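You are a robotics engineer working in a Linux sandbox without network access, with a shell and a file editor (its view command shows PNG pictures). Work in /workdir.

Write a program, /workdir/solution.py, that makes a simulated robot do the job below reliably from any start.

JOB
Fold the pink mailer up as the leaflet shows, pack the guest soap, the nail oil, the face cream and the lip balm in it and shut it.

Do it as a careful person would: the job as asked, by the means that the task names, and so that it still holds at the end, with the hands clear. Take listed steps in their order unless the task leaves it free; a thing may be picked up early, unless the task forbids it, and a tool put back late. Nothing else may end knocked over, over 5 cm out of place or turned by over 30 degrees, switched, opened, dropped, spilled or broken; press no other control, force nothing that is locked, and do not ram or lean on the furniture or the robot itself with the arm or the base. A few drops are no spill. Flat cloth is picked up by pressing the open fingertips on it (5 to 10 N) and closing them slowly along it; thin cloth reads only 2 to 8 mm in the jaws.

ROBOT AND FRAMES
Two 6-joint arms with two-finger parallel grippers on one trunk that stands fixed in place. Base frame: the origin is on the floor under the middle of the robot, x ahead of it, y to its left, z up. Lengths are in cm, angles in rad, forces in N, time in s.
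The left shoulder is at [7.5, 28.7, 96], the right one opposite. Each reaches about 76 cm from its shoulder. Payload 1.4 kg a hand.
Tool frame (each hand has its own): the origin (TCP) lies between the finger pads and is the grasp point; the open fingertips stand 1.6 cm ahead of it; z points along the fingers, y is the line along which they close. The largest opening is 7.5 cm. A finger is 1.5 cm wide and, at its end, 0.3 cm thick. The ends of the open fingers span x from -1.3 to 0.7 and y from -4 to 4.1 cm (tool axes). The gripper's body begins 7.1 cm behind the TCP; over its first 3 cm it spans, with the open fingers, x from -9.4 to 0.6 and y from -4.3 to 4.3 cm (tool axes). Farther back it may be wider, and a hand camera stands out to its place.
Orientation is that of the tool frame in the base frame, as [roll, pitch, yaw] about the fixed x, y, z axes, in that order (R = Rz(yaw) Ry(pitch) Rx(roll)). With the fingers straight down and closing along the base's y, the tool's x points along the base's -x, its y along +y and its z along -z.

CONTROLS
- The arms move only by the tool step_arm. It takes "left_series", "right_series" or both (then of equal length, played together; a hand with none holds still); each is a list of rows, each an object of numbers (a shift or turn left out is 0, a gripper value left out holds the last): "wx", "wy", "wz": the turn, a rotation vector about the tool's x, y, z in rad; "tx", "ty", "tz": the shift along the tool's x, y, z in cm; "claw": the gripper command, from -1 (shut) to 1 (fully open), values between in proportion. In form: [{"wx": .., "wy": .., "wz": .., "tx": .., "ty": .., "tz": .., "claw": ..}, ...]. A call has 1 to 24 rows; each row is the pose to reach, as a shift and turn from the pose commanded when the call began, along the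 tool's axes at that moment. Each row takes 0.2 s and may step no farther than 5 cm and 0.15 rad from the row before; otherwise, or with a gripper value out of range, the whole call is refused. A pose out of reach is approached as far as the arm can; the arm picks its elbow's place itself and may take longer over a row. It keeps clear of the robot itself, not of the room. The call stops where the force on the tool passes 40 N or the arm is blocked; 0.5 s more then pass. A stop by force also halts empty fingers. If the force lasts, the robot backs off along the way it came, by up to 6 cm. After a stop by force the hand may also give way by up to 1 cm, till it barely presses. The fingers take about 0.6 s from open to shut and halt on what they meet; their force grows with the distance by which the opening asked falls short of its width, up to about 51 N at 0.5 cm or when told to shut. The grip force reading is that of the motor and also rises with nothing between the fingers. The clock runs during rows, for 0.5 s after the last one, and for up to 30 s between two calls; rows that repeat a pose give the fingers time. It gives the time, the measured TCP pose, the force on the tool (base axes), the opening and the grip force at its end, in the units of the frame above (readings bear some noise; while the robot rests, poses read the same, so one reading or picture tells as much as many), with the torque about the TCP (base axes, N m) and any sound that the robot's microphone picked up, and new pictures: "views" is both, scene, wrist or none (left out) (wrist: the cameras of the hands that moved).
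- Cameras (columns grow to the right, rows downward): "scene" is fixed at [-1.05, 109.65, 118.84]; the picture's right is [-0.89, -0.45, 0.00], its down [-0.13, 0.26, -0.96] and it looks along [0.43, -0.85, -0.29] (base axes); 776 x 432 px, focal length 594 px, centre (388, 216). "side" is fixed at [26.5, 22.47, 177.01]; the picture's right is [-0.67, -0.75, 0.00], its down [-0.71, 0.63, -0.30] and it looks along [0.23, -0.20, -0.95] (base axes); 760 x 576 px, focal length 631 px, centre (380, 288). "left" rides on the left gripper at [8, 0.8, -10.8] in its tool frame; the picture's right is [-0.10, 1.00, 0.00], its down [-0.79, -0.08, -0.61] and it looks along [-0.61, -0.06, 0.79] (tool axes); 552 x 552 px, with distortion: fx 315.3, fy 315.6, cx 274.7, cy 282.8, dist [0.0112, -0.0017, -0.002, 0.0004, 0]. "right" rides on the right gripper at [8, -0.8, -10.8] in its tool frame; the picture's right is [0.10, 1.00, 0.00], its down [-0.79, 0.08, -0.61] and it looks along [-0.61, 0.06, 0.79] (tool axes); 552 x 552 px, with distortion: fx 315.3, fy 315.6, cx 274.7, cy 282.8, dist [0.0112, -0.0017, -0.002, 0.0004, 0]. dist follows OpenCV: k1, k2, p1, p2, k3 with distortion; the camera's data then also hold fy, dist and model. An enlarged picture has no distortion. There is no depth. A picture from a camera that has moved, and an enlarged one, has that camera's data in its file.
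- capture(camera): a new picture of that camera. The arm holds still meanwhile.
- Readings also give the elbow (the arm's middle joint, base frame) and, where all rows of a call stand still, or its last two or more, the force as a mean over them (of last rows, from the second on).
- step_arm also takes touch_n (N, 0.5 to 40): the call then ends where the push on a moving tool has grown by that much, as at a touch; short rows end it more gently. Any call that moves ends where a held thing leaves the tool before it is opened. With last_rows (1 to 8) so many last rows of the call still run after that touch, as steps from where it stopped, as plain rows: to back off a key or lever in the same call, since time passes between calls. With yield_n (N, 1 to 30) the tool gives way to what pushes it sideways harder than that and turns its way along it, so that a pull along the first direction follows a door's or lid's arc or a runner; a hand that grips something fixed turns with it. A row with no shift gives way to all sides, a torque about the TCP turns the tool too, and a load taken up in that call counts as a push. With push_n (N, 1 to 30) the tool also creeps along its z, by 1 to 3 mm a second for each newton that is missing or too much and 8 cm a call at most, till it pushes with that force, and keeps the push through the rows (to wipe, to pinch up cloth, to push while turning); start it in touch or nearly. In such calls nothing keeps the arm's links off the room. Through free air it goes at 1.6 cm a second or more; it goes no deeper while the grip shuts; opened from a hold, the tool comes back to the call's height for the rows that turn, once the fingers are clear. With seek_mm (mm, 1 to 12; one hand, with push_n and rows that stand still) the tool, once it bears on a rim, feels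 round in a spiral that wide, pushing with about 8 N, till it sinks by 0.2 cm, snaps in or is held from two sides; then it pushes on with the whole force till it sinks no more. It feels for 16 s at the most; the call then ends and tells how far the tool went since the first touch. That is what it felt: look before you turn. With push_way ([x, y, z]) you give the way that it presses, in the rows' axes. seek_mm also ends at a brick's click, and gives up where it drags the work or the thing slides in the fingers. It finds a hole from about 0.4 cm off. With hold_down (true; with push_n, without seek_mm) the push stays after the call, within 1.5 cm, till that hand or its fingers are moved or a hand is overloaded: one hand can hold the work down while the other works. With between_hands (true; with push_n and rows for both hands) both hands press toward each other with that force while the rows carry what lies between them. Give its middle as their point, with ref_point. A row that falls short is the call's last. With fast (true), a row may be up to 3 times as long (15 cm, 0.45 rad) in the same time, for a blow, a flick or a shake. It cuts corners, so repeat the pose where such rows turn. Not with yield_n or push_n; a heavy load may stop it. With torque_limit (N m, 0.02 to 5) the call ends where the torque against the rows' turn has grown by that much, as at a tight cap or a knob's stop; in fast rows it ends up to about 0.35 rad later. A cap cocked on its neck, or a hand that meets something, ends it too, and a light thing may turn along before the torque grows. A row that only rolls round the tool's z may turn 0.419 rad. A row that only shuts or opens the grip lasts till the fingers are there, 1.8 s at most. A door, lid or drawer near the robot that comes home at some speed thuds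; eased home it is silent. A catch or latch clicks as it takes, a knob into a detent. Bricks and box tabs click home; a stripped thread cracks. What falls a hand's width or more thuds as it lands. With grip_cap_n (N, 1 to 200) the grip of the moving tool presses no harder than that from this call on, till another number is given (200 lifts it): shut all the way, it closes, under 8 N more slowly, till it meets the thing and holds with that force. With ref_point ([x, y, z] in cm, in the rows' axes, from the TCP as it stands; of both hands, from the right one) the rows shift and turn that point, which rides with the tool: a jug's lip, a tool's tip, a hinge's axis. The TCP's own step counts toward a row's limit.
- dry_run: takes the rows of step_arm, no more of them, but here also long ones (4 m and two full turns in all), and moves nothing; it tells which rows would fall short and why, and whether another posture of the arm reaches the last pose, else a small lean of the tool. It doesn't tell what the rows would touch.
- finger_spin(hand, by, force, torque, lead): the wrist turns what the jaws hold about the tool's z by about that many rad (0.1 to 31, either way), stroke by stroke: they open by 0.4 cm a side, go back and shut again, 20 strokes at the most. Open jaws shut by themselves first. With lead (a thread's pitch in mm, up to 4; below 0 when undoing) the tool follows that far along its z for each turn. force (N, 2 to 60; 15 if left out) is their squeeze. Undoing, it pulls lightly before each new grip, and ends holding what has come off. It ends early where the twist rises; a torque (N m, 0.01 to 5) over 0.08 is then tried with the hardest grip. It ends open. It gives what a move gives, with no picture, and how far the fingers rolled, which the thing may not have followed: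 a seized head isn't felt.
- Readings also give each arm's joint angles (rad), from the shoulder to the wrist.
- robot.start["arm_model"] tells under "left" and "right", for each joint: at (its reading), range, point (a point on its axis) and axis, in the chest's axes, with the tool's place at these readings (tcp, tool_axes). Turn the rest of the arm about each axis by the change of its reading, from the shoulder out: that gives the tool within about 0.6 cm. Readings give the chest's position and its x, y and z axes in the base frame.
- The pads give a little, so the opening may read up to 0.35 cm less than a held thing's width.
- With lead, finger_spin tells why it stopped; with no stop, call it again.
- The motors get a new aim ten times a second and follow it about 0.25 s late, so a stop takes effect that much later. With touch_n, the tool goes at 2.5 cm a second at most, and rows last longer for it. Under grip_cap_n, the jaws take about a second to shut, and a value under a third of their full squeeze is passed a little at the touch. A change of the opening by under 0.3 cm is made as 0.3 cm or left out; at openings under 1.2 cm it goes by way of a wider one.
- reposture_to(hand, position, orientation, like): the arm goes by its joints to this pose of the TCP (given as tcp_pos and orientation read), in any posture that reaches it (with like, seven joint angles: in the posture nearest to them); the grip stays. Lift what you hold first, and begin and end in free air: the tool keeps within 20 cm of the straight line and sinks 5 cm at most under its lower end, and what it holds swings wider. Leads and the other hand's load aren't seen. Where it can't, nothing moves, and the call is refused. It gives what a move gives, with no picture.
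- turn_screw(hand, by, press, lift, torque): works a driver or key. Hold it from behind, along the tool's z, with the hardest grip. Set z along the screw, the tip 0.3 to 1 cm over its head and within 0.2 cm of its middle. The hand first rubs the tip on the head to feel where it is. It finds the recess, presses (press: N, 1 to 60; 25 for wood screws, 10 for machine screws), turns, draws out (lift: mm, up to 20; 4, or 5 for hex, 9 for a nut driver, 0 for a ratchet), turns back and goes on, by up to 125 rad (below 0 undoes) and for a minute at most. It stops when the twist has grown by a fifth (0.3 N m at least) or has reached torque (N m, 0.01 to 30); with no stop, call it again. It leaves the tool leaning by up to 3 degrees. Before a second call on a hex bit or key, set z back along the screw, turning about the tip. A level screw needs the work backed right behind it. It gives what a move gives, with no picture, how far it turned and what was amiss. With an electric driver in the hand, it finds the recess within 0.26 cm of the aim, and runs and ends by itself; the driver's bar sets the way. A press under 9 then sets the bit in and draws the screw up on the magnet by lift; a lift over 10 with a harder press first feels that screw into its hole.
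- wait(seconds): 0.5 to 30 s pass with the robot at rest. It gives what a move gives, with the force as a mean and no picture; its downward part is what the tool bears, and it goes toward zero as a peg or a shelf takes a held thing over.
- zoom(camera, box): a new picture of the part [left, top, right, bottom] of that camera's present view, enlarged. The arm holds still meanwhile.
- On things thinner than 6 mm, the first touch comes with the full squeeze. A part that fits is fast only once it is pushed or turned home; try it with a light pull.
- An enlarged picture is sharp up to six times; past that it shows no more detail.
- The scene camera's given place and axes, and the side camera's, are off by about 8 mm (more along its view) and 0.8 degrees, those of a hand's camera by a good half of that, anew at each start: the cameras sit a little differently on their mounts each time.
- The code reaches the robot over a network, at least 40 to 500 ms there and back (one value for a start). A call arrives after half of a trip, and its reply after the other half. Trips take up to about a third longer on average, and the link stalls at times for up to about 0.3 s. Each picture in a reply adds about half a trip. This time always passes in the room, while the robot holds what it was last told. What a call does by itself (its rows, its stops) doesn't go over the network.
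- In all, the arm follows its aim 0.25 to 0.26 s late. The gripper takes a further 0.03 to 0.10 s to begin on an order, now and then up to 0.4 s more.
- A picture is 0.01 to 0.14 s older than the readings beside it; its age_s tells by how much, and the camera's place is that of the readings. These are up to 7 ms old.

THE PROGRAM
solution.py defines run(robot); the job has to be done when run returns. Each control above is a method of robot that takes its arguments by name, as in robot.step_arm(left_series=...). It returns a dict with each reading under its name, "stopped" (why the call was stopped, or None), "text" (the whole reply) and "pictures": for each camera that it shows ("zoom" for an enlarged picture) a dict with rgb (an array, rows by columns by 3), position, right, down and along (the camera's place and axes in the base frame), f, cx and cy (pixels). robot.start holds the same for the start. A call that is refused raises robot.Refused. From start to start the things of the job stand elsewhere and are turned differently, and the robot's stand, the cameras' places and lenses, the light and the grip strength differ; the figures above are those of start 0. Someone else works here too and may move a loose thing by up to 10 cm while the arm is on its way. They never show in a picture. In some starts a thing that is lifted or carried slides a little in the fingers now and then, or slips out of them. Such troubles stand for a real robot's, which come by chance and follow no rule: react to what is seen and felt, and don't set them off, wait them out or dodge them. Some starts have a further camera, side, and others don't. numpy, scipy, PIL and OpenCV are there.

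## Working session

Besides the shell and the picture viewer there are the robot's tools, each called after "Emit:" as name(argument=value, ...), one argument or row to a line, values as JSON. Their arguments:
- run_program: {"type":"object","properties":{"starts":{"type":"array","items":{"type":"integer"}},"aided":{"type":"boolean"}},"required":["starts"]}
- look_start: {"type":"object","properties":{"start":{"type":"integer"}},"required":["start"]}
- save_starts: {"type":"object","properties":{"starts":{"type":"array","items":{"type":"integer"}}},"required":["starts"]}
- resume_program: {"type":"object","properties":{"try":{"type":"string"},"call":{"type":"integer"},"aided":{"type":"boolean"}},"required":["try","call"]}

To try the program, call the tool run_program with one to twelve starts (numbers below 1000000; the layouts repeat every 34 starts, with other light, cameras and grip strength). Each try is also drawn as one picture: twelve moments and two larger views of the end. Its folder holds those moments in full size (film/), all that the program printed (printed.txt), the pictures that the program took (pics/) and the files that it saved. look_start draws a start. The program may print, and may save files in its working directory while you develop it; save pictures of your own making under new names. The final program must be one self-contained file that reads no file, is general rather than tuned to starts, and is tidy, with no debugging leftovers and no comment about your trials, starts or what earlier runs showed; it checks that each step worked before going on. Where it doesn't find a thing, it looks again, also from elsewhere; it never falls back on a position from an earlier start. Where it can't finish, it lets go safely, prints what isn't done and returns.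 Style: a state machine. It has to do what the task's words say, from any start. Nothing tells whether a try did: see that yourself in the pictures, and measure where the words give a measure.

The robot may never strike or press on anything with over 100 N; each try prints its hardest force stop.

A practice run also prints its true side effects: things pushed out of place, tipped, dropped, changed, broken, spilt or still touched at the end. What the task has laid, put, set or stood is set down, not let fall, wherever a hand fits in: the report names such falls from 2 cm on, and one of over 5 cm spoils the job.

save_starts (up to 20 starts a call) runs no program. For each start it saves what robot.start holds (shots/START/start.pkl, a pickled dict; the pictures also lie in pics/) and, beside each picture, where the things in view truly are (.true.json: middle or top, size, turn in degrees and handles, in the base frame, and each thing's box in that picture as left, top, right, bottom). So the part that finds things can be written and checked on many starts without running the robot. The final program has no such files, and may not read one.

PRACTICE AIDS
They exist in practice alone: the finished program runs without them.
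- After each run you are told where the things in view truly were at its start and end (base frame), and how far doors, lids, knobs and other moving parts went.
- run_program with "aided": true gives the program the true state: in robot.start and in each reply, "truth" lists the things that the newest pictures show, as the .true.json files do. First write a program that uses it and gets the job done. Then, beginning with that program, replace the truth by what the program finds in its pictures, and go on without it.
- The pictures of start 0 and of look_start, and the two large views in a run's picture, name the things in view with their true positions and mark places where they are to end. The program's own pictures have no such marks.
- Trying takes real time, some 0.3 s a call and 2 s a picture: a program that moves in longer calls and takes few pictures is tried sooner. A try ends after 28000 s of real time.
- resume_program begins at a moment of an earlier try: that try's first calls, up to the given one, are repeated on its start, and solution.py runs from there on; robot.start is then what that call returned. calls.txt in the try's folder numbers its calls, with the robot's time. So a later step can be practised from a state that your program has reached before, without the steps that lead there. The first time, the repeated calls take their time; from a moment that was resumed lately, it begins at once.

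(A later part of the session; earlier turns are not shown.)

Emit:
run_program(
  starts=[39,40,41,42,43,45,56],
  aided=true,
)

```text
start 39: the program ran to its end; ended at 0 s after 1 calls; force stops 0; side effects: none; picture: runs/074_start39/film.png
truly, at the start (base frame, cm): pink mailer middle [48.5, 15.6, 74.1], turned -142.0 degrees; guest soap middle [42.3, -21.0, 75.6], turned -36.0 degrees; pink mailer inside top [48.8, 15.3, 74.3], turned -142.0 degrees; nail oil middle [43.2, -34.0, 75.8], turned -36.0 degrees; face cream middle [49.3, -26.1, 75.9], turned -36.0 degrees; lip balm middle [36.2, -28.9, 75.4], turned -36.0 degrees; pink mailer right front ear middle [34.3, 15.2, 74.1], turned to -0.0 degrees (shut 90.0, open 0.0); pink mailer right wall top middle [36.2, 6.1, 74.1], turned to 0.0 degrees (shut 90.0, open 0.0); pink mailer right inner wall middle [33.7, 4.2, 74.1], turned to 0.0 degrees (shut 90.0, open 0.0); pink mailer right outer wall middle [38.8, 8.1, 74.1], turned to -0.0 degrees (shut 90.0, open 0.0); pink mailer right back ear middle [44.6, 1.9, 74.1], turned to 0.0 degrees (shut 90.0, open 0.0); pink mailer front wall middle [43.3, 22.3, 74.1], turned to 0.0 degrees (shut 90.0, open 0.0); pink mailer back wall middle [53.7, 8.8, 74.1], turned to -0.0 degrees (shut 90.0, open 0.0); pink mailer right lid wing middle [50.7, -4.2, 74.1], turned to 0.0 degrees (shut 90.0, open 0.0); pink mailer lid middle [58.9, 2.2, 74.1], turned to -0.0 degrees (shut 90.0, open 0.0); pink mailer left front ear middle [52.4, 29.3, 74.1], turned to -0.0 degrees (shut 90.0, open 0.0)
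truly, at the end (base frame, cm): pink mailer middle [48.5, 15.6, 74.1], turned -142.0 degrees; guest soap middle [42.3, -21.0, 75.6], turned -36.0 degrees; pink mailer inside top [48.8, 15.3, 74.3], turned -142.0 degrees; nail oil middle [43.2, -34.0, 75.8], turned -36.0 degrees; face cream middle [49.3, -26.1, 75.9], turned -36.0 degrees; lip balm middle [36.2, -28.9, 75.4], turned -36.0 degrees; pink mailer right front ear middle [34.3, 15.2, 74.1], turned to -0.0 degrees (shut 90.0, open 0.0); pink mailer right wall top middle [36.2, 6.1, 74.1], turned to 0.0 degrees (shut 90.0, open 0.0); pink mailer right inner wall middle [33.7, 4.2, 74.1], turned to 0.0 degrees (shut 90.0, open 0.0); pink mailer right outer wall middle [38.8, 8.1, 74.1], turned to -0.0 degrees (shut 90.0, open 0.0); pink mailer right back ear middle [44.6, 1.9, 74.1], turned to 0.0 degrees (shut 90.0, open 0.0); pink mailer front wall middle [43.3, 22.3, 74.1], turned to 0.0 degrees (shut 90.0, open 0.0); pink mailer back wall middle [53.7, 8.8, 74.1], turned to -0.0 degrees (shut 90.0, open 0.0); pink mailer right lid wing middle [50.7, -4.2, 74.1], turned to 0.0 degrees (shut 90.0, open 0.0); pink mailer left front ear middle [52.4, 29.3, 74.1], turned to -0.0 degrees (shut 90.0, open 0.0); pink mailer lid middle [58.9, 2.2, 74.1], turned to -0.0 degrees (shut 90.0, open 0.0)
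truly, parts that move: pink mailer right front ear turns from 90 (shut) to 0 (open) degrees: -0 at the start, -0 to -0 on the way, -0 at the end; pink mailer right wall top turns from 90 (shut) to 0 (open) degrees: 0 at the start, 0 to 0 on the way, 0 at the end; pink mailer right inner wall turns from 90 (shut) to 0 (open) degrees: 0 at the start, 0 to 0 on the way, 0 at the end; pink mailer right outer wall turns from 90 (shut) to 0 (open) degrees: -0 at the start, -0 to -0 on the way, -0 at the end; pink mailer right back ear turns from 90 (shut) to 0 (open) degrees: 0 at the start, 0 to 0 on the way, 0 at the end; pink mailer front wall turns from 90 (shut) to 0 (open) degrees: 0 at the start, 0 to 0 on the way, 0 at the end; pink mailer back wall turns from 90 (shut) to 0 (open) degrees: -0 at the start, -0 to -0 on the way, -0 at the end; pink mailer right lid wing turns from 90 (shut) to 0 (open) degrees: 0 at the start, 0 to 0 on the way, 0 at the end
solution.py", line 2735, in _saving_view
    v=_view(self,hand,picture); p=dict(picture); p['rgb']=cv2.imencode('.jpg',p['rgb'],[cv2.IMWRITE_JPEG_QUALITY,97,cv2.IMWRITE_JPEG_SAMPLING_FACTOR,cv2.IMWRITE_JPEG_SAMPLING_FACTOR_444])[1]
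TypeError: Rig.view() takes 2 positional arguments but 3 were given

start 40: the program ran to its end; ended at 0 s after 1 calls; force stops 0; side effects: none; picture: runs/074_start40/film.png
truly, at the start (base frame, cm): pink mailer middle [39.2, 12.3, 74.1], turned -55.0 degrees; guest soap middle [56.7, -29.3, 75.6], turned -110.0 degrees; pink mailer inside top [39.5, 12.5, 74.3], turned -55.0 degrees; nail oil middle [44.4, -33.9, 75.8], turned -110.0 degrees; face cream middle [53.8, -37.5, 75.9], turned -110.0 degrees; lip balm middle [47.4, -25.7, 75.4], turned -110.0 degrees; pink mailer front wall middle [32.2, 7.4, 74.1], turned to 0.0 degrees (shut 90.0, open 0.0); pink mailer left front ear middle [25.7, 16.8, 74.1], turned to -0.0 degrees (shut 90.0, open 0.0); pink mailer right front ear middle [38.9, -1.9, 74.1], turned to -0.0 degrees (shut 90.0, open 0.0); pink mailer left outer wall middle [32.2, 22.3, 74.1], turned to -0.0 degrees (shut 90.0, open 0.0); pink mailer left wall top middle [30.3, 24.9, 74.1], turned to 0.0 degrees (shut 90.0, open 0.0); pink mailer right outer wall middle [46.3, 2.3, 74.1], turned to -0.0 degrees (shut 90.0, open 0.0); pink mailer left inner wall middle [28.5, 27.5, 74.1], turned to 0.0 degrees (shut 90.0, open 0.0); pink mailer right wall top middle [48.1, -0.4, 74.1], turned to 0.0 degrees (shut 90.0, open 0.0); pink mailer back wall middle [46.2, 17.2, 74.1], turned to -0.0 degrees (shut 90.0, open 0.0); pink mailer left back ear middle [39.5, 26.5, 74.1], turned to 0.0 degrees (shut 90.0, open 0.0)
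truly, at the end (base frame, cm): pink mailer middle [39.2, 12.3, 74.1], turned -55.0 degrees; guest soap middle [56.7, -29.3, 75.6], turned -110.0 degrees; pink mailer inside top [39.5, 12.5, 74.3], turned -55.0 degrees; nail oil middle [44.4, -33.9, 75.8], turned -110.0 degrees; face cream middle [53.8, -37.5, 75.9], turned -110.0 degrees; lip balm middle [47.4, -25.7, 75.4], turned -110.0 degrees; pink mailer front wall middle [32.2, 7.4, 74.1], turned to 0.0 degrees (shut 90.0, open 0.0); pink mailer left front ear middle [25.7, 16.8, 74.1], turned to -0.0 degrees (shut 90.0, open 0.0); pink mailer right front ear middle [38.9, -1.9, 74.1], turned to -0.0 degrees (shut 90.0, open 0.0); pink mailer left outer wall middle [32.2, 22.3, 74.1], turned to -0.0 degrees (shut 90.0, open 0.0); pink mailer left wall top middle [30.3, 24.9, 74.1], turned to 0.0 degrees (shut 90.0, open 0.0); pink mailer right outer wall middle [46.3, 2.3, 74.1], turned to -0.0 degrees (shut 90.0, open 0.0); pink mailer left inner wall middle [28.5, 27.5, 74.1], turned to 0.0 degrees (shut 90.0, open 0.0); pink mailer right wall top middle [48.1, -0.4, 74.1], turned to 0.0 degrees (shut 90.0, open 0.0); pink mailer back wall middle [46.2, 17.2, 74.1], turned to -0.0 degrees (shut 90.0, open 0.0); pink mailer left back ear middle [39.5, 26.5, 74.1], turned to 0.0 degrees (shut 90.0, open 0.0)
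truly, parts that move: pink mailer front wall turns from 90 (shut) to 0 (open) degrees: 0 at the start, 0 to 0 on the way, 0 at the end; pink mailer left front ear turns from 90 (shut) to 0 (open) degrees: -0 at the start, -0 to -0 on the way, -0 at the end; pink mailer right front ear turns from 90 (shut) to 0 (open) degrees: -0 at the start, -0 to -0 on the way, -0 at the end; pink mailer left outer wall turns from 90 (shut) to 0 (open) degrees: -0 at the start, -0 to -0 on the way, -0 at the end; pink mailer left wall top turns from 90 (shut) to 0 (open) degrees: 0 at the start, 0 to 0 on the way, 0 at the end; pink mailer right outer wall turns from 90 (shut) to 0 (open) degrees: -0 at the start, -0 to -0 on the way, -0 at the end; pink mailer left inner wall turns from 90 (shut) to 0 (open) degrees: 0 at the start, 0 to 0 on the way, 0 at the end; pink mailer right wall top turns from 90 (shut) to 0 (open) degrees: 0 at the start, 0 to 0 on the way, 0 at the end
solution.py", line 2735, in _saving_view
    v=_view(self,hand,picture); p=dict(picture); p['rgb']=cv2.imencode('.jpg',p['rgb'],[cv2.IMWRITE_JPEG_QUALITY,97,cv2.IMWRITE_JPEG_SAMPLING_FACTOR,cv2.IMWRITE_JPEG_SAMPLING_FACTOR_444])[1]
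TypeError: Rig.view() takes 2 positional arguments but 3 were given

start 41: the program ran to its end; ended at 0 s after 1 calls; force stops 0; side effects: none; picture: runs/074_start41/film.png
truly, at the start (base frame, cm): pink mailer middle [45.3, 10.2, 74.1], turned -49.0 degrees; guest soap middle [54.6, -28.1, 75.6], turned -134.0 degrees; pink mailer inside top [45.6, 10.4, 74.3], turned -49.0 degrees; nail oil middle [41.6, -27.2, 75.8], turned -134.0 degrees; face cream middle [48.5, -34.4, 75.9], turned -134.0 degrees; lip balm middle [47.6, -21.0, 75.4], turned -134.0 degrees; pink mailer left front ear middle [31.4, 13.2, 74.1], turned to -0.0 degrees (shut 90.0, open 0.0); pink mailer front wall middle [38.9, 4.5, 74.1], turned to 0.0 degrees (shut 90.0, open 0.0); pink mailer left outer wall middle [37.2, 19.4, 74.1], turned to -0.0 degrees (shut 90.0, open 0.0); pink mailer left wall top middle [35.1, 21.8, 74.1], turned to 0.0 degrees (shut 90.0, open 0.0); pink mailer left inner wall middle [33.0, 24.2, 74.1], turned to 0.0 degrees (shut 90.0, open 0.0); pink mailer right front ear middle [46.6, -4.0, 74.1], turned to -0.0 degrees (shut 90.0, open 0.0); gift goods board middle [48.1, -27.7, 74.3], turned -134.0 degrees; pink mailer left back ear middle [44.0, 24.4, 74.1], turned to 0.0 degrees (shut 90.0, open 0.0); pink mailer right outer wall middle [53.4, 1.0, 74.1], turned to -0.0 degrees (shut 90.0, open 0.0); pink mailer back wall middle [51.7, 15.8, 74.1], turned to -0.0 degrees (shut 90.0, open 0.0)
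truly, at the end (base frame, cm): pink mailer middle [45.3, 10.2, 74.1], turned -49.0 degrees; guest soap middle [54.6, -28.1, 75.6], turned -134.0 degrees; pink mailer inside top [45.6, 10.4, 74.3], turned -49.0 degrees; nail oil middle [41.6, -27.2, 75.8], turned -134.0 degrees; face cream middle [48.5, -34.4, 75.9], turned -134.0 degrees; lip balm middle [47.6, -21.0, 75.4], turned -134.0 degrees; pink mailer left front ear middle [31.4, 13.2, 74.1], turned to -0.0 degrees (shut 90.0, open 0.0); pink mailer front wall middle [38.9, 4.5, 74.1], turned to 0.0 degrees (shut 90.0, open 0.0); pink mailer left outer wall middle [37.2, 19.4, 74.1], turned to -0.0 degrees (shut 90.0, open 0.0); pink mailer left wall top middle [35.1, 21.8, 74.1], turned to 0.0 degrees (shut 90.0, open 0.0); pink mailer left inner wall middle [33.0, 24.2, 74.1], turned to 0.0 degrees (shut 90.0, open 0.0); pink mailer right front ear middle [46.6, -4.0, 74.1], turned to -0.0 degrees (shut 90.0, open 0.0); gift goods board middle [48.1, -27.7, 74.3], turned -134.0 degrees; pink mailer left back ear middle [44.0, 24.4, 74.1], turned to 0.0 degrees (shut 90.0, open 0.0); pink mailer right outer wall middle [53.4, 1.0, 74.1], turned to -0.0 degrees (shut 90.0, open 0.0); pink mailer back wall middle [51.7, 15.8, 74.1], turned to -0.0 degrees (shut 90.0, open 0.0)
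truly, parts that move: pink mailer left front ear turns from 90 (shut) to 0 (open) degrees: -0 at the start, -0 to -0 on the way, -0 at the end; pink mailer front wall turns from 90 (shut) to 0 (open) degrees: 0 at the start, 0 to 0 on the way, 0 at the end; pink mailer left outer wall turns from 90 (shut) to 0 (open) degrees: -0 at the start, -0 to -0 on the way, -0 at the end; pink mailer left wall top turns from 90 (shut) to 0 (open) degrees: 0 at the start, 0 to 0 on the way, 0 at the end; pink mailer left inner wall turns from 90 (shut) to 0 (open) degrees: 0 at the start, 0 to 0 on the way, 0 at the end; pink mailer right front ear turns from 90 (shut) to 0 (open) degrees: -0 at the start, -0 to -0 on the way, -0 at the end; pink mailer left back ear turns from 90 (shut) to 0 (open) degrees: 0 at the start, 0 to 0 on the way, 0 at the end; pink mailer right outer wall turns from 90 (shut) to 0 (open) degrees: -0 at the start, -0 to -0 on the way, -0 at the end
solution.py", line 2735, in _saving_view
    v=_view(self,hand,picture); p=dict(picture); p['rgb']=cv2.imencode('.jpg',p['rgb'],[cv2.IMWRITE_JPEG_QUALITY,97,cv2.IMWRITE_JPEG_SAMPLING_FACTOR,cv2.IMWRITE_JPEG_SAMPLING_FACTOR_444])[1]
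TypeError: Rig.view() takes 2 positional arguments but 3 were given

start 42: the program ran to its end; ended at 0 s after 1 calls; force stops 0; side effects: none; picture: runs/074_start42/film.png
truly, at the start (base frame, cm): pink mailer middle [48.7, 15.2, 74.1], turned -16.0 degrees; guest soap middle [60.9, -20.1, 75.6], turned -123.0 degrees; pink mailer inside top [48.8, 15.6, 74.3], turned -16.0 degrees; nail oil middle [47.9, -21.7, 75.8], turned -123.0 degrees; face cream middle [56.1, -27.4, 75.9], turned -123.0 degrees; lip balm middle [52.7, -14.4, 75.4], turned -123.0 degrees; pink mailer left front ear middle [35.3, 10.4, 74.1], turned to -0.0 degrees (shut 90.0, open 0.0); pink mailer left wall top middle [33.9, 19.6, 74.1], turned to 0.0 degrees (shut 90.0, open 0.0); pink mailer left inner wall middle [30.8, 20.5, 74.1], turned to 0.0 degrees (shut 90.0, open 0.0); pink mailer left outer wall middle [37.0, 18.7, 74.1], turned to -0.0 degrees (shut 90.0, open 0.0); pink mailer front wall middle [46.3, 7.0, 74.1], turned to 0.0 degrees (shut 90.0, open 0.0); pink mailer left back ear middle [40.1, 26.5, 74.1], turned to 0.0 degrees (shut 90.0, open 0.0); pink mailer back wall middle [51.1, 23.4, 74.1], turned to -0.0 degrees (shut 90.0, open 0.0); pink mailer left lid wing middle [43.6, 34.5, 74.1], turned to 0.0 degrees (shut 90.0, open 0.0); pink mailer right front ear middle [57.4, 3.9, 74.1], turned to -0.0 degrees (shut 90.0, open 0.0); pink mailer right outer wall middle [60.5, 11.7, 74.1], turned to -0.0 degrees (shut 90.0, open 0.0)
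truly, at the end (base frame, cm): pink mailer middle [48.7, 15.2, 74.1], turned -16.0 degrees; guest soap middle [60.9, -20.1, 75.6], turned -123.0 degrees; pink mailer inside top [48.8, 15.6, 74.3], turned -16.0 degrees; nail oil middle [47.9, -21.7, 75.8], turned -123.0 degrees; face cream middle [56.1, -27.4, 75.9], turned -123.0 degrees; lip balm middle [52.7, -14.4, 75.4], turned -123.0 degrees; pink mailer left front ear middle [35.3, 10.4, 74.1], turned to -0.0 degrees (shut 90.0, open 0.0); pink mailer left wall top middle [33.9, 19.6, 74.1], turned to 0.0 degrees (shut 90.0, open 0.0); pink mailer left inner wall middle [30.8, 20.5, 74.1], turned to 0.0 degrees (shut 90.0, open 0.0); pink mailer left outer wall middle [37.0, 18.7, 74.1], turned to -0.0 degrees (shut 90.0, open 0.0); pink mailer front wall middle [46.3, 7.0, 74.1], turned to 0.0 degrees (shut 90.0, open 0.0); pink mailer left back ear middle [40.1, 26.5, 74.1], turned to 0.0 degrees (shut 90.0, open 0.0); pink mailer back wall middle [51.1, 23.4, 74.1], turned to -0.0 degrees (shut 90.0, open 0.0); pink mailer left lid wing middle [43.6, 34.5, 74.1], turned to 0.0 degrees (shut 90.0, open 0.0); pink mailer right front ear middle [57.4, 3.9, 74.1], turned to -0.0 degrees (shut 90.0, open 0.0); pink mailer right outer wall middle [60.5, 11.7, 74.1], turned to -0.0 degrees (shut 90.0, open 0.0)
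truly, parts that move: pink mailer left front ear turns from 90 (shut) to 0 (open) degrees: -0 at the start, -0 to -0 on the way, -0 at the end; pink mailer left wall top turns from 90 (shut) to 0 (open) degrees: 0 at the start, 0 to 0 on the way, 0 at the end; pink mailer left inner wall turns from 90 (shut) to 0 (open) degrees: 0 at the start, 0 to 0 on the way, 0 at the end; pink mailer left outer wall turns from 90 (shut) to 0 (open) degrees: -0 at the start, -0 to -0 on the way, -0 at the end; pink mailer front wall turns from 90 (shut) to 0 (open) degrees: 0 at the start, 0 to 0 on the way, 0 at the end; pink mailer left back ear turns from 90 (shut) to 0 (open) degrees: 0 at the start, 0 to 0 on the way, 0 at the end; pink mailer back wall turns from 90 (shut) to 0 (open) degrees: -0 at the start, -0 to -0 on the way, -0 at the end; pink mailer left lid wing turns from 90 (shut) to 0 (open) degrees: 0 at the start, 0 to 0 on the way, 0 at the end
solution.py", line 2735, in _saving_view
    v=_view(self,hand,picture); p=dict(picture); p['rgb']=cv2.imencode('.jpg',p['rgb'],[cv2.IMWRITE_JPEG_QUALITY,97,cv2.IMWRITE_JPEG_SAMPLING_FACTOR,cv2.IMWRITE_JPEG_SAMPLING_FACTOR_444])[1]
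TypeError: Rig.view() takes 2 positional arguments but 3 were given

start 43: the program ran to its end; ended at 0 s after 1 calls; force stops 0; side effects: none; picture: runs/074_start43/film.png
truly, at the start (base frame, cm): pink mailer middle [41.1, 20.5, 74.1], turned -91.0 degrees; guest soap middle [58.4, -25.8, 75.6], turned 163.0 degrees; pink mailer inside top [41.5, 20.5, 74.3], turned -91.0 degrees; nail oil middle [53.4, -13.7, 75.8], turned 163.0 degrees; face cream middle [50.1, -23.2, 75.9], turned 163.0 degrees; lip balm middle [61.7, -16.3, 75.4], turned 163.0 degrees; pink mailer right front ear middle [32.5, 9.1, 74.1], turned to -0.0 degrees (shut 90.0, open 0.0); pink mailer right outer wall middle [40.9, 8.2, 74.1], turned to -0.0 degrees (shut 90.0, open 0.0); pink mailer front wall middle [32.6, 20.6, 74.1], turned to 0.0 degrees (shut 90.0, open 0.0); pink mailer right wall top middle [40.9, 5.0, 74.1], turned to 0.0 degrees (shut 90.0, open 0.0); pink mailer right inner wall middle [40.9, 1.8, 74.1], turned to 0.0 degrees (shut 90.0, open 0.0); pink mailer right back ear middle [49.4, 8.9, 74.1], turned to 0.0 degrees (shut 90.0, open 0.0); pink mailer back wall middle [49.7, 20.3, 74.1], turned to -0.0 degrees (shut 90.0, open 0.0); pink mailer left front ear middle [32.9, 32.1, 74.1], turned to -0.0 degrees (shut 90.0, open 0.0); pink mailer left outer wall middle [41.3, 32.7, 74.1], turned to -0.0 degrees (shut 90.0, open 0.0); pink mailer right lid wing middle [58.0, 9.9, 74.1], turned to 0.0 degrees (shut 90.0, open 0.0)
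truly, at the end (base frame, cm): pink mailer middle [41.1, 20.5, 74.1], turned -91.0 degrees; guest soap middle [58.4, -25.8, 75.6], turned 163.0 degrees; pink mailer inside top [41.5, 20.5, 74.3], turned -91.0 degrees; nail oil middle [53.4, -13.7, 75.8], turned 163.0 degrees; face cream middle [50.1, -23.2, 75.9], turned 163.0 degrees; lip balm middle [61.7, -16.3, 75.4], turned 163.0 degrees; pink mailer right front ear middle [32.5, 9.1, 74.1], turned to -0.0 degrees (shut 90.0, open 0.0); pink mailer right outer wall middle [40.9, 8.2, 74.1], turned to -0.0 degrees (shut 90.0, open 0.0); pink mailer front wall middle [32.6, 20.6, 74.1], turned to 0.0 degrees (shut 90.0, open 0.0); pink mailer right wall top middle [40.9, 5.0, 74.1], turned to 0.0 degrees (shut 90.0, open 0.0); pink mailer right inner wall middle [40.9, 1.8, 74.1], turned to 0.0 degrees (shut 90.0, open 0.0); pink mailer right back ear middle [49.4, 8.9, 74.1], turned to 0.0 degrees (shut 90.0, open 0.0); pink mailer back wall middle [49.7, 20.3, 74.1], turned to -0.0 degrees (shut 90.0, open 0.0); pink mailer left front ear middle [32.9, 32.1, 74.1], turned to -0.0 degrees (shut 90.0, open 0.0); pink mailer left outer wall middle [41.3, 32.7, 74.1], turned to -0.0 degrees (shut 90.0, open 0.0); pink mailer right lid wing middle [58.0, 9.9, 74.1], turned to 0.0 degrees (shut 90.0, open 0.0)
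truly, parts that move: pink mailer right front ear turns from 90 (shut) to 0 (open) degrees: -0 at the start, -0 to -0 on the way, -0 at the end; pink mailer right outer wall turns from 90 (shut) to 0 (open) degrees: -0 at the start, -0 to -0 on the way, -0 at the end; pink mailer front wall turns from 90 (shut) to 0 (open) degrees: 0 at the start, 0 to 0 on the way, 0 at the end; pink mailer right wall top turns from 90 (shut) to 0 (open) degrees: 0 at the start, 0 to 0 on the way, 0 at the end; pink mailer right inner wall turns from 90 (shut) to 0 (open) degrees: 0 at the start, 0 to 0 on the way, 0 at the end; pink mailer right back ear turns from 90 (shut) to 0 (open) degrees: 0 at the start, 0 to 0 on the way, 0 at the end; pink mailer back wall turns from 90 (shut) to 0 (open) degrees: -0 at the start, -0 to -0 on the way, -0 at the end; pink mailer left front ear turns from 90 (shut) to 0 (open) degrees: -0 at the start, -0 to -0 on the way, -0 at the end
solution.py", line 2735, in _saving_view
    v=_view(self,hand,picture); p=dict(picture); p['rgb']=cv2.imencode('.jpg',p['rgb'],[cv2.IMWRITE_JPEG_QUALITY,97,cv2.IMWRITE_JPEG_SAMPLING_FACTOR,cv2.IMWRITE_JPEG_SAMPLING_FACTOR_444])[1]
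TypeError: Rig.view() takes 2 positional arguments but 3 were given

start 45: the program ran to its end; ended at 0 s after 1 calls; force stops 0; side effects: none; picture: runs/074_start45/film.png
truly, at the start (base frame, cm): pink mailer middle [49.3, 16.5, 74.1], turned -82.0 degrees; guest soap middle [48.6, -25.7, 75.6], turned -115.0 degrees; pink mailer inside top [49.7, 16.5, 74.3], turned -82.0 degrees; nail oil middle [35.9, -29.1, 75.8], turned -115.0 degrees; face cream middle [44.9, -33.6, 75.9], turned -115.0 degrees; lip balm middle [39.6, -21.3, 75.4], turned -115.0 degrees; pink mailer right front ear middle [42.6, 3.9, 74.1], turned to -0.0 degrees (shut 90.0, open 0.0); pink mailer front wall middle [40.9, 15.3, 74.1], turned to 0.0 degrees (shut 90.0, open 0.0); gift goods board middle [42.3, -27.4, 74.3], turned -115.0 degrees; pink mailer right outer wall middle [51.0, 4.4, 74.1], turned to -0.0 degrees (shut 90.0, open 0.0); pink mailer right wall top middle [51.5, 1.2, 74.1], turned to 0.0 degrees (shut 90.0, open 0.0); pink mailer right inner wall middle [52.0, -2.0, 74.1], turned to 0.0 degrees (shut 90.0, open 0.0); pink mailer left front ear middle [39.3, 26.6, 74.1], turned to -0.0 degrees (shut 90.0, open 0.0); pink mailer left outer wall middle [47.6, 28.6, 74.1], turned to -0.0 degrees (shut 90.0, open 0.0); pink mailer right back ear middle [59.3, 6.3, 74.1], turned to 0.0 degrees (shut 90.0, open 0.0); pink mailer back wall middle [57.8, 17.7, 74.1], turned to -0.0 degrees (shut 90.0, open 0.0)
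truly, at the end (base frame, cm): pink mailer middle [49.3, 16.5, 74.1], turned -82.0 degrees; guest soap middle [48.6, -25.7, 75.6], turned -115.0 degrees; pink mailer inside top [49.7, 16.5, 74.3], turned -82.0 degrees; nail oil middle [35.9, -29.1, 75.8], turned -115.0 degrees; face cream middle [44.9, -33.6, 75.9], turned -115.0 degrees; lip balm middle [39.6, -21.3, 75.4], turned -115.0 degrees; pink mailer right front ear middle [42.6, 3.9, 74.1], turned to -0.0 degrees (shut 90.0, open 0.0); pink mailer front wall middle [40.9, 15.3, 74.1], turned to 0.0 degrees (shut 90.0, open 0.0); gift goods board middle [42.3, -27.4, 74.3], turned -115.0 degrees; pink mailer right outer wall middle [51.0, 4.4, 74.1], turned to -0.0 degrees (shut 90.0, open 0.0); pink mailer right wall top middle [51.5, 1.2, 74.1], turned to 0.0 degrees (shut 90.0, open 0.0); pink mailer right inner wall middle [52.0, -2.0, 74.1], turned to 0.0 degrees (shut 90.0, open 0.0); pink mailer left front ear middle [39.3, 26.6, 74.1], turned to -0.0 degrees (shut 90.0, open 0.0); pink mailer left outer wall middle [47.6, 28.6, 74.1], turned to -0.0 degrees (shut 90.0, open 0.0); pink mailer right back ear middle [59.3, 6.3, 74.1], turned to 0.0 degrees (shut 90.0, open 0.0); pink mailer back wall middle [57.8, 17.7, 74.1], turned to -0.0 degrees (shut 90.0, open 0.0)
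truly, parts that move: pink mailer right front ear turns from 90 (shut) to 0 (open) degrees: -0 at the start, -0 to -0 on the way, -0 at the end; pink mailer front wall turns from 90 (shut) to 0 (open) degrees: 0 at the start, 0 to 0 on the way, 0 at the end; pink mailer right outer wall turns from 90 (shut) to 0 (open) degrees: -0 at the start, -0 to -0 on the way, -0 at the end; pink mailer right wall top turns from 90 (shut) to 0 (open) degrees: 0 at the start, 0 to 0 on the way, 0 at the end; pink mailer right inner wall turns from 90 (shut) to 0 (open) degrees: 0 at the start, 0 to 0 on the way, 0 at the end; pink mailer left front ear turns from 90 (shut) to 0 (open) degrees: -0 at the start, -0 to -0 on the way, -0 at the end; pink mailer left outer wall turns from 90 (shut) to 0 (open) degrees: -0 at the start, -0 to -0 on the way, -0 at the end; pink mailer right back ear turns from 90 (shut) to 0 (open) degrees: 0 at the start, 0 to 0 on the way, 0 at the end
solution.py", line 2735, in _saving_view
    v=_view(self,hand,picture); p=dict(picture); p['rgb']=cv2.imencode('.jpg',p['rgb'],[cv2.IMWRITE_JPEG_QUALITY,97,cv2.IMWRITE_JPEG_SAMPLING_FACTOR,cv2.IMWRITE_JPEG_SAMPLING_FACTOR_444])[1]
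TypeError: Rig.view() takes 2 positional arguments but 3 were given

start 56: the program ran to its end; ended at 0 s after 1 calls; force stops 0; side effects: none; picture: runs/074_start56/film.png
truly, at the start (base frame, cm): pink mailer middle [47.2, 32.9, 74.1], turned -180.0 degrees; guest soap middle [48.6, -6.3, 75.6], turned -81.0 degrees; pink mailer inside top [47.2, 32.5, 74.3], turned -180.0 degrees; nail oil middle [40.0, -16.1, 75.8], turned -81.0 degrees; face cream middle [49.9, -14.8, 75.9], turned -81.0 degrees; lip balm middle [38.7, -7.5, 75.4], turned -81.0 degrees; pink mailer right back ear middle [35.7, 24.4, 74.1], turned to 0.0 degrees (shut 90.0, open 0.0); pink mailer right lid wing middle [36.9, 15.8, 74.1], turned to 0.0 degrees (shut 90.0, open 0.0); pink mailer right inner wall middle [28.5, 32.9, 74.1], turned to 0.0 degrees (shut 90.0, open 0.0); pink mailer right wall top middle [31.7, 32.9, 74.1], turned to 0.0 degrees (shut 90.0, open 0.0); pink mailer right outer wall middle [34.9, 32.9, 74.1], turned to -0.0 degrees (shut 90.0, open 0.0); pink mailer lid middle [47.2, 15.9, 74.1], turned to -0.0 degrees (shut 90.0, open 0.0); pink mailer back wall middle [47.2, 24.3, 74.1], turned to -0.0 degrees (shut 90.0, open 0.0); pink mailer tuck flap middle [47.2, 7.9, 74.1], turned to -0.0 degrees (shut 90.0, open 0.0); pink mailer right front ear middle [35.7, 41.3, 74.1], turned to -0.0 degrees (shut 90.0, open 0.0); pink mailer front wall middle [47.2, 41.4, 74.1], turned to 0.0 degrees (shut 90.0, open 0.0)
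truly, at the end (base frame, cm): pink mailer middle [47.2, 32.9, 74.1], turned -180.0 degrees; guest soap middle [48.6, -6.3, 75.6], turned -81.0 degrees; pink mailer inside top [47.2, 32.5, 74.3], turned -180.0 degrees; nail oil middle [40.0, -16.1, 75.8], turned -81.0 degrees; face cream middle [49.9, -14.8, 75.9], turned -81.0 degrees; lip balm middle [38.7, -7.5, 75.4], turned -81.0 degrees; pink mailer right back ear middle [35.7, 24.4, 74.1], turned to 0.0 degrees (shut 90.0, open 0.0); pink mailer right lid wing middle [36.9, 15.8, 74.1], turned to 0.0 degrees (shut 90.0, open 0.0); pink mailer right inner wall middle [28.5, 32.9, 74.1], turned to 0.0 degrees (shut 90.0, open 0.0); pink mailer right wall top middle [31.7, 32.9, 74.1], turned to 0.0 degrees (shut 90.0, open 0.0); pink mailer right outer wall middle [34.9, 32.9, 74.1], turned to -0.0 degrees (shut 90.0, open 0.0); pink mailer lid middle [47.2, 15.9, 74.1], turned to -0.0 degrees (shut 90.0, open 0.0); pink mailer back wall middle [47.2, 24.3, 74.1], turned to -0.0 degrees (shut 90.0, open 0.0); pink mailer tuck flap middle [47.2, 7.9, 74.1], turned to -0.0 degrees (shut 90.0, open 0.0); pink mailer right front ear middle [35.7, 41.3, 74.1], turned to -0.0 degrees (shut 90.0, open 0.0); pink mailer front wall middle [47.2, 41.4, 74.1], turned to 0.0 degrees (shut 90.0, open 0.0)
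truly, parts that move: pink mailer right back ear turns from 90 (shut) to 0 (open) degrees: 0 at the start, 0 to 0 on the way, 0 at the end; pink mailer right lid wing turns from 90 (shut) to 0 (open) degrees: 0 at the start, 0 to 0 on the way, 0 at the end; pink mailer right inner wall turns from 90 (shut) to 0 (open) degrees: 0 at the start, 0 to 0 on the way, 0 at the end; pink mailer right wall top turns from 90 (shut) to 0 (open) degrees: 0 at the start, 0 to 0 on the way, 0 at the end; pink mailer right outer wall turns from 90 (shut) to 0 (open) degrees: -0 at the start, -0 to -0 on the way, -0 at the end; pink mailer lid turns from 90 (shut) to 0 (open) degrees: -0 at the start, -0 to -0 on the way, -0 at the end; pink mailer back wall turns from 90 (shut) to 0 (open) degrees: -0 at the start, -0 to -0 on the way, -0 at the end; pink mailer tuck flap turns from 90 (shut) to 0 (open) degrees: -0 at the start, -0 to -0 on the way, -0 at the end
solution.py", line 2735, in _saving_view
    v=_view(self,hand,picture); p=dict(picture); p['rgb']=cv2.imencode('.jpg',p['rgb'],[cv2.IMWRITE_JPEG_QUALITY,97,cv2.IMWRITE_JPEG_SAMPLING_FACTOR,cv2.IMWRITE_JPEG_SAMPLING_FACTOR_444])[1]
TypeError: Rig.view() takes 2 positional arguments but 3 were given
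```

```bash
cd /workdir && cat dev/dbg.py | cut -c1-260; echo ------; sed -n 1,200p dev/x.py | cut -c1-240
```

```text
import pickle
np.set_printoptions(precision=2, suppress=True, linewidth=200)
def log(*a):
    if log.echo: print(*a)
    else:
        with open('log.txt','a') as f: print(*a,file=f)
log.echo=False
class Spy:
    """counts calls, keeps truth"""
    def __init__(s, robot): s.r=robot; s.start=robot.start; s.n=0; s.truth=robot.start.get('truth'); s.Refused=robot.Refused; s.t=0
    def __getattr__(s, k):
        f=getattr(s.r,k)
        def g(**kw):
            s.n+=1; r=f(**kw)
            if r.get('pictures'): s.truth=r.get('truth')
            s.t=r.get('time_s',s.t)
            for l in r['text'].split('\n'):
                if any(w in l.lower() for w in ('sound','heard','click','thud','short')): log('   [call',s.n,']',l[:200])
            return r
        return g
_view=Rig.view
def _saving_view(self, hand, picture=None):
    picture = picture or self.robot.capture(camera=hand)['pictures'][hand]
    v=_view(self,hand,picture); p=dict(picture); p['rgb']=cv2.imencode('.jpg',p['rgb'],[cv2.IMWRITE_JPEG_QUALITY,97,cv2.IMWRITE_JPEG_SAMPLING_FACTOR,cv2.IMWRITE_JPEG_SAMPLING_FACTOR_444])[1]
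    if not getattr(self.robot,'twin',0) == 1:
        pickle.dump(dict(pic=p,hand=hand,q=v.q,way=v.way,pose=v.pose,own=self.arms[hand].balls(),other=self.arms[OTHER[hand]].balls(),counts=self.arms[hand].balance.counts,truth=self.robot.truth,jaws=self.arms[hand].jaws),open(f'view{self.robot.n:03d}{hand[0]}
    return v
Rig.view=_saving_view
Spy.twin=0
def true_place(truth):
    T={t['name']:t for t in truth or []}
    if 'pink mailer' not in T: return None
    m=T['pink mailer']; A=[];B=[]
    for n,p in (('front wall',(-5.68,0)),('back wall',(5.68,0)),('right outer wall',(0,-9.33)),('left outer wall',(0,9.33))):
        if 'pink mailer '+n in T: A.append(complex(*p)); B.append(complex(*T['pink mailer '+n]['pivot'][:2]))
    if len(A)<2: return np.array([*m['centre'][:2],wrap((m['yaw']+90)*DEG)])
    A=np.array(A+[0]);B=np.array(B+[complex(*m['centre'][:2])]); yaw=np.angle(((B-B.mean())*np.conj(A-A.mean())).sum()); c=B.mean()-A.mean()*np.exp(1j*yaw)
    return np.array([c.real,c.imag,yaw])
TN={'front wall':'front','back wall':'back','lid':'lid','tuck flap':'tuck'}
for _s in SIDE: TN.update({f'{_s} front ear':f'{_s} front ear',f'{_s} back ear':f'{_s} back ear',f'{_s} outer wall':f'{_s} outer',f'{_s} wall top':f'{_s} top',f'{_s} inner wall':f'{_s} inner',f'{_s} lid wing':f'{_s} wing'})
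def true_angles(truth): return {TN[t['name'][12:]]:t['now'] for t in truth or [] if 'now' in t and t['name'][12:] in TN}
def brief(d): return ' '.join(f"{''.join(w[0] for w in k.split()) if ' ' in k else k}={v:.0f}" for k,v in sorted(d.items(),key=lambda e:NAMES.index(e[0])) if abs(v)>=2.5)
def pp(p): return 'None' if p is None else f'({p[0]:.2f} {p[1]:.2f} {p[2]/DEG:.1f})'
def zoom(robot, cam, P, size):
    if not hasattr(zoom,'c'): zoom.c={}
    if cam not in zoom.c: zoom.c[cam]=robot.start['pictures'].get(cam) or robot.capture(camera=cam)['pictures'][cam]
    c=zoom.c[cam]; Q=np.array([c['right'],c['down'],c['along']])@(np.array(P)-c['position'])
    x,y=c['f']*Q[0]/Q[2]+c['cx'],c['f']*Q[1]/Q[2]+c['cy']; H,W=c['rgb'].shape[:2]
    w=c['f']*size/Q[2]/2; hh=w*H/W; x=min(max(x,w),W-w); y=min(max(y,hh),H-hh)
    return robot.zoom(camera=cam,box=[int(x-w),int(y-hh),int(x+w),int(y+hh)])
def hzoom(rig,h,P,size):
    a=rig.arms[h]; c=rig.robot.start['pictures'].get(h) or dict(f=315,cx=276,cy=276); Q=apply(inv(a.model.camera(a.q,a.way)),np.array([P]))[0]
    x,y=c['f']*Q[0]/Q[2]+c['cx'],c['f']*Q[1]/Q[2]+c['cy']; w=c['f']*size/Q[2]/2; x,y=np.clip([x,y],w,552-w)
    return rig.robot.zoom(camera=h,box=[int(x-w),int(y-w),int(x+w),int(y+w)])

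def pose_text(P): return f"{np.round((P@[0,0,TIP,1])[:3],1).tolist()} up{np.round(-P[:3,2]*10).astype(int).tolist()} cam{np.round(P[:3,0]*10).astype(int).tolist()}".replace(', ',',')
def plan_text(st,p): return f"   plan {p.hand} {p.score:.2f} {pose_text(st.keys[1].pose[p.way])}"+('' if p.hold is None else f" hold {pose_text(p.hold[0].keys[p.hold[0].pause].pose[p.hold[1]])}")
------

import traceback, time, base64, zlib, io
WATCH=0; STOP=None
def fixed_truth(rig,at,size=60):
    r=rig.robot; return sum((zoom(r,c,at,size).get('truth') or [] for c in ['scene']),[])
def tip_force(a):
    M=np.array([yielding(a.hand,a.q,e) for e in np.eye(3)]).T; w=1/np.array([.3,.6,.5,.4,.4,.4])
    return np.linalg.lstsq(np.r_[M*w[:,None],.0005*np.eye(3)],np.r_[(a.aim-a.q)*w,0,0,0],rcond=None)[0]
_OWN=('Job','Rig','Arm','ArmModel','WhiteBalance','Room','Bench','Packer','Good','Mailer')
def _flat(o,memo):
    if type(o).__name__ in _OWN:
        if id(o) in memo: return ('@ref',id(o))
        memo[id(o)]=1; return ('@obj',id(o),type(o).__name__,{k:_flat(v.astype(np.float16) if k in('depth','heights') else v,memo) for k,v in o.__dict__.items() if k not in('robot','reply','near','random','attempts','last_stroke')})
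    if type(o) is dict: return {k:_flat(v,memo) for k,v in o.items()}
    if type(o) is list: return [_flat(v,memo) for v in o]
    return o
def _unflat(o,memo):
    if type(o) is tuple and len(o) and isinstance(o[0],str) and o[0]=='@ref': return memo[o[1]]
    if type(o) is tuple and len(o) and isinstance(o[0],str) and o[0]=='@obj':
        c=globals()[o[2]]; x=memo[o[1]]=c.__new__(c); x.__dict__.update(_unflat(o[3],memo)); return x
    if type(o) is dict: return {k:_unflat(v,memo) for k,v in o.items()}
    if type(o) is list: return [_unflat(v,memo) for v in o]
    return o
def checkpoint(job):
    r=job.rig.robot
    if not Spy.twin: open(f'ck{r.n:03d}.txt','w').write(base64.b85encode(zlib.compress(pickle.dumps(dict(job=_flat(job,{}),n=r.n,state=DEV['state'],off=DEV['off'])))).decode())
def restore(robot,txts):
    ds=[pickle.loads(zlib.decompress(base64.b85decode(t))) for t in txts[:1 if Spy.twin else 99]]; js=[_unflat(d['job'],{}) for d in ds]
    d,job=min(zip(ds,js),key=lambda e:sum(np.abs(a.q-np.delete(robot.start[h+'_joint angles'],2)).sum() for h,a in e[1].rig.arms.items()))
    rig=job.rig; rig.robot=Spy(robot); rig.robot.n=d['n']; rig.random=np.random.default_rng(1); rig.reply=robot.start; rig.room.depth=rig.room.depth.astype(float); rig.room.set_heights(rig.room.heights.astype(float))
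    for a in rig.arms.values(): a.read(robot.start)
    job.bench.attempts=collections.defaultdict(list); [job.__dict__.setdefault(k,v) for k,v in dict(mends=collections.Counter(),pinches=collections.Counter(),latched=set(),last_stroke={}).items()]; rig.room.__dict__.setdefault('body_front',
    DEV.update(job=job,state=d['state'],off=d['off']); return job
DEV=dict(job=None,state='survey',off=np.eye(4),truths=[],p0=None)
def wrap_method(cls,name):
    def deco(f):
        old=getattr(cls,name); g=lambda s,*a,**k: f(old,s,*a,**k); g.__name__=name; setattr(cls,name,g)
    return deco
def own_place(T):
    p=true_place(T)
    if p is None: return None
    P=DEV['off']@on_table(p); return np.array([*P[:2,3],np.arctan2(P[1,0],P[0,0])])
def dplace(a,b): return None if b is None else np.r_[a[:2]-b[:2],wrap(a[2]-b[2])]
@wrap_method(Rig,'view')
def _(old,s,*a):
    v=old(s,*a); DEV['truths'].append(s.robot.truth or []); DEV['views']=DEV.get('views',[])[-1:]+[v]; return v
@wrap_method(Bench,'look')
def _(old,b):
    exp,seen,loose=b.mailer,b.seen,list(b.loose); DEV['truths']=[]; t=time.process_time(); r=b.rig.robot
    try: old(b)
    finally:
        T=sum(DEV['truths'][-2:],[]); A=true_angles(T); m=b.mailer
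        if not Spy.twin: pickle.dump(dict(exp=exp.__dict__,seen=seen.__dict__,found=m.__dict__,loose=loose,fixed=b.fixed,A=A,p=own_place(T)),open(f'look{r.n:03d}.pkl','wb'))
        log(f'  LOOK {r.n} {r.t:.0f}s n{len(DEV["truths"])} sh{shown_share(m,DEV["views"]):.2f} cpu{time.process_time()-t:.0f}',pp(m.place),m.lying[:4]*(m.lying!='base'),brief({k:m[k] for k in NAMES if k not in b.fixed}),'\n       err',pp(d
    checkpoint(DEV['job'])
@wrap_method(Bench,'confirm')
def _(old,b,hand):
    m=b.mailer
    try: old(b,hand)
    finally:
        v=DEV['views'][-1:]; f=relocated(m,v); log(f'     confirm {b.rig.robot.n} {hand[0]}',pp(dplace(f.place,m.place)),f'agree {agreement(m,v,4):.0f}>{agreement(f,v,4):.0f} sh{shown_share(f,v):.2f}','true',pp(dplace(m.place,own_place(DEV[
@wrap_method(Bench,'make')
def _(old,b,st,p): log(plan_text(st,p),'call',b.rig.robot.n); old(b,st,p)
@wrap_method(Bench,'perform')
def _(old,b,design,*a): log('--',design.__name__,*a); old(b,design,*a)
for _n in ('carry','drag'):
    @wrap_method(Bench,_n)
    def _(old,b,goals):
        log('   ',old.__name__,'to',pp(goals[0]),'call',b.rig.robot.n); r=old(b,goals); log('       ->',r and pp(b.mailer.place)); return r
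@wrap_method(Bench,'follow')
def _(old,b,hand,poses,openings,forces=np.zeros((1,3))):
    old(b,hand,poses,openings,forces); r=b.rig.robot; a=b.rig.arms[hand]; tip=tip_of(poses[-1]); R=b.mailer.pose[:3,:3]; extra=''
    if WATCH and DEV['state'] in WATCH: T=zoom(r,'scene',(tip+b.mailer.pose[:3,3]+[0,0,4])/2 if DEV['state']!='pack_goods' else tip,44).get('truth'); extra=pp(own_place(T))+' '+brief({k:v for k,v in true_angles(T).items() if k not in b.fixe
    log('      .',r.n,hand[0],'err',np.round((tip_of(a.pose)-tip)@R,1),'F',np.round(tip_force(a)@R,1),'jaw',round(a.jaws,2),extra)
def good_text(g,T):
    t=[t for t in T if t['name']==g.name]
    if g.pose is None: return f'{g.name} ?'
    s=f'{g.name} {np.round(g.pose[:3,3],1)} yaw {np.arctan2(g.pose[1,0],g.pose[0,0])/DEG:.0f}'
    return s+(f" | true {np.round((DEV['off']@[*t[-1]['centre'],1])[:3],1)} yaw {t[-1]['yaw']} tilt {t[-1]['tilt']}" if t else '')
@wrap_method(Good,'find')
def _(old,g,*a):
    p,m=old(g,*a); DEV.setdefault('finds',[]).append(f'{g.name.split()[1]} {m:.2f}'); return p,m
@wrap_method(Packer,'locate')
def _(old,p,g):
    DEV['truths']=[]; DEV['finds']=[]
    try: old(p,g)
    finally: log('  LOCATE',p.rig.robot.n,good_text(g,sum(DEV['truths'],[])),DEV['finds'][:30])
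@wrap_method(Packer,'take')
def _(old,p,g,hand,grip,w):
    DEV['truths']=[]; DEV['finds']=[]
    try: old(p,g,hand,grip,w)
    finally: log('  TAKE',p.rig.robot.n,hand,pose_text(g.pose@grip),good_text(g,sum(DEV['truths'],[])),DEV['finds'],'jaws',p.rig.arms[hand].jaws,'F',p.rig.reply[hand+'_finger_force'])
@wrap_method(Packer,'relay')
def _(old,p,g,grips): log('  RELAY'); old(p,g,grips)
@wrap_method(Packer,'pack')
def _(old,p,g):
    log('-- pack',g.name); old(p,g); checkpoint(DEV['job'])
    if g.packed: log('  PACKED',p.rig.robot.n,good_text(g,[]))
@wrap_method(Survey,'carry_out')
def _(old,s):
    m=old(s); p=[true_place(T) for T in DEV['truths']]; p=[x for x in p if x is not None]
    if p: DEV['off']=m.pose@inv(on_table(p[-1]))
    log('SURVEY',s.rig.robot.n,'true',p and pp(p[0]),p and pp(p[-1]),'est',pp(m.place),'views',len(s.calibration.views),'/',len(s.views),'spots',s.calibration.spots[-1],'edge',round(-s.rig.room.depth[0,70],1),'board',s.rig.room.board); retu
class Stop(Exception): pass
for _n in 'survey break_creases raise_front raise_back fold_ears bend_sides roll_sides pack_goods fold_tuck fold_wings shut_lid clear_hands'.split():
    @wrap_method(Job,_n)
    def _(old,job):
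        if old.__name__=='survey' and job.bench is not None: return getattr(job,DEV['state'])
        if old.__name__==STOP: raise Stop
        DEV['state']=old.__name__
        try: r=old(job)
        except (Trouble,job.rig.robot.Refused) as t: log('TROUBLE',job.rig.robot.n,t); raise
        except (ValueError,IndexError): log('TROUBLE',job.rig.robot.n,'EXC'); log(traceback.format_exc()); raise
        if old.__name__=='survey': DEV['state']='break_creases'; checkpoint(job)
        return r
def before(job): pass
def main(robot):
    job=DEV['job']=restore(robot,CK) if 'CK' in globals() else Job(Spy(robot)); before(job)
    try: job.run()
    except Stop: print('stopped at',STOP)
    log('END',job.rig.robot.n,job.rig.robot.t,'clicks',job.rig.clicks,'cpu',round(time.process_time()),{h:np.round(np.median(a.lags,0)/DEG,2) for h,a in job.rig.arms.items()})
def run(robot):
    try: main(robot)
    except Exception: log(traceback.format_exc()); print(traceback.format_exc()[-300:])
```

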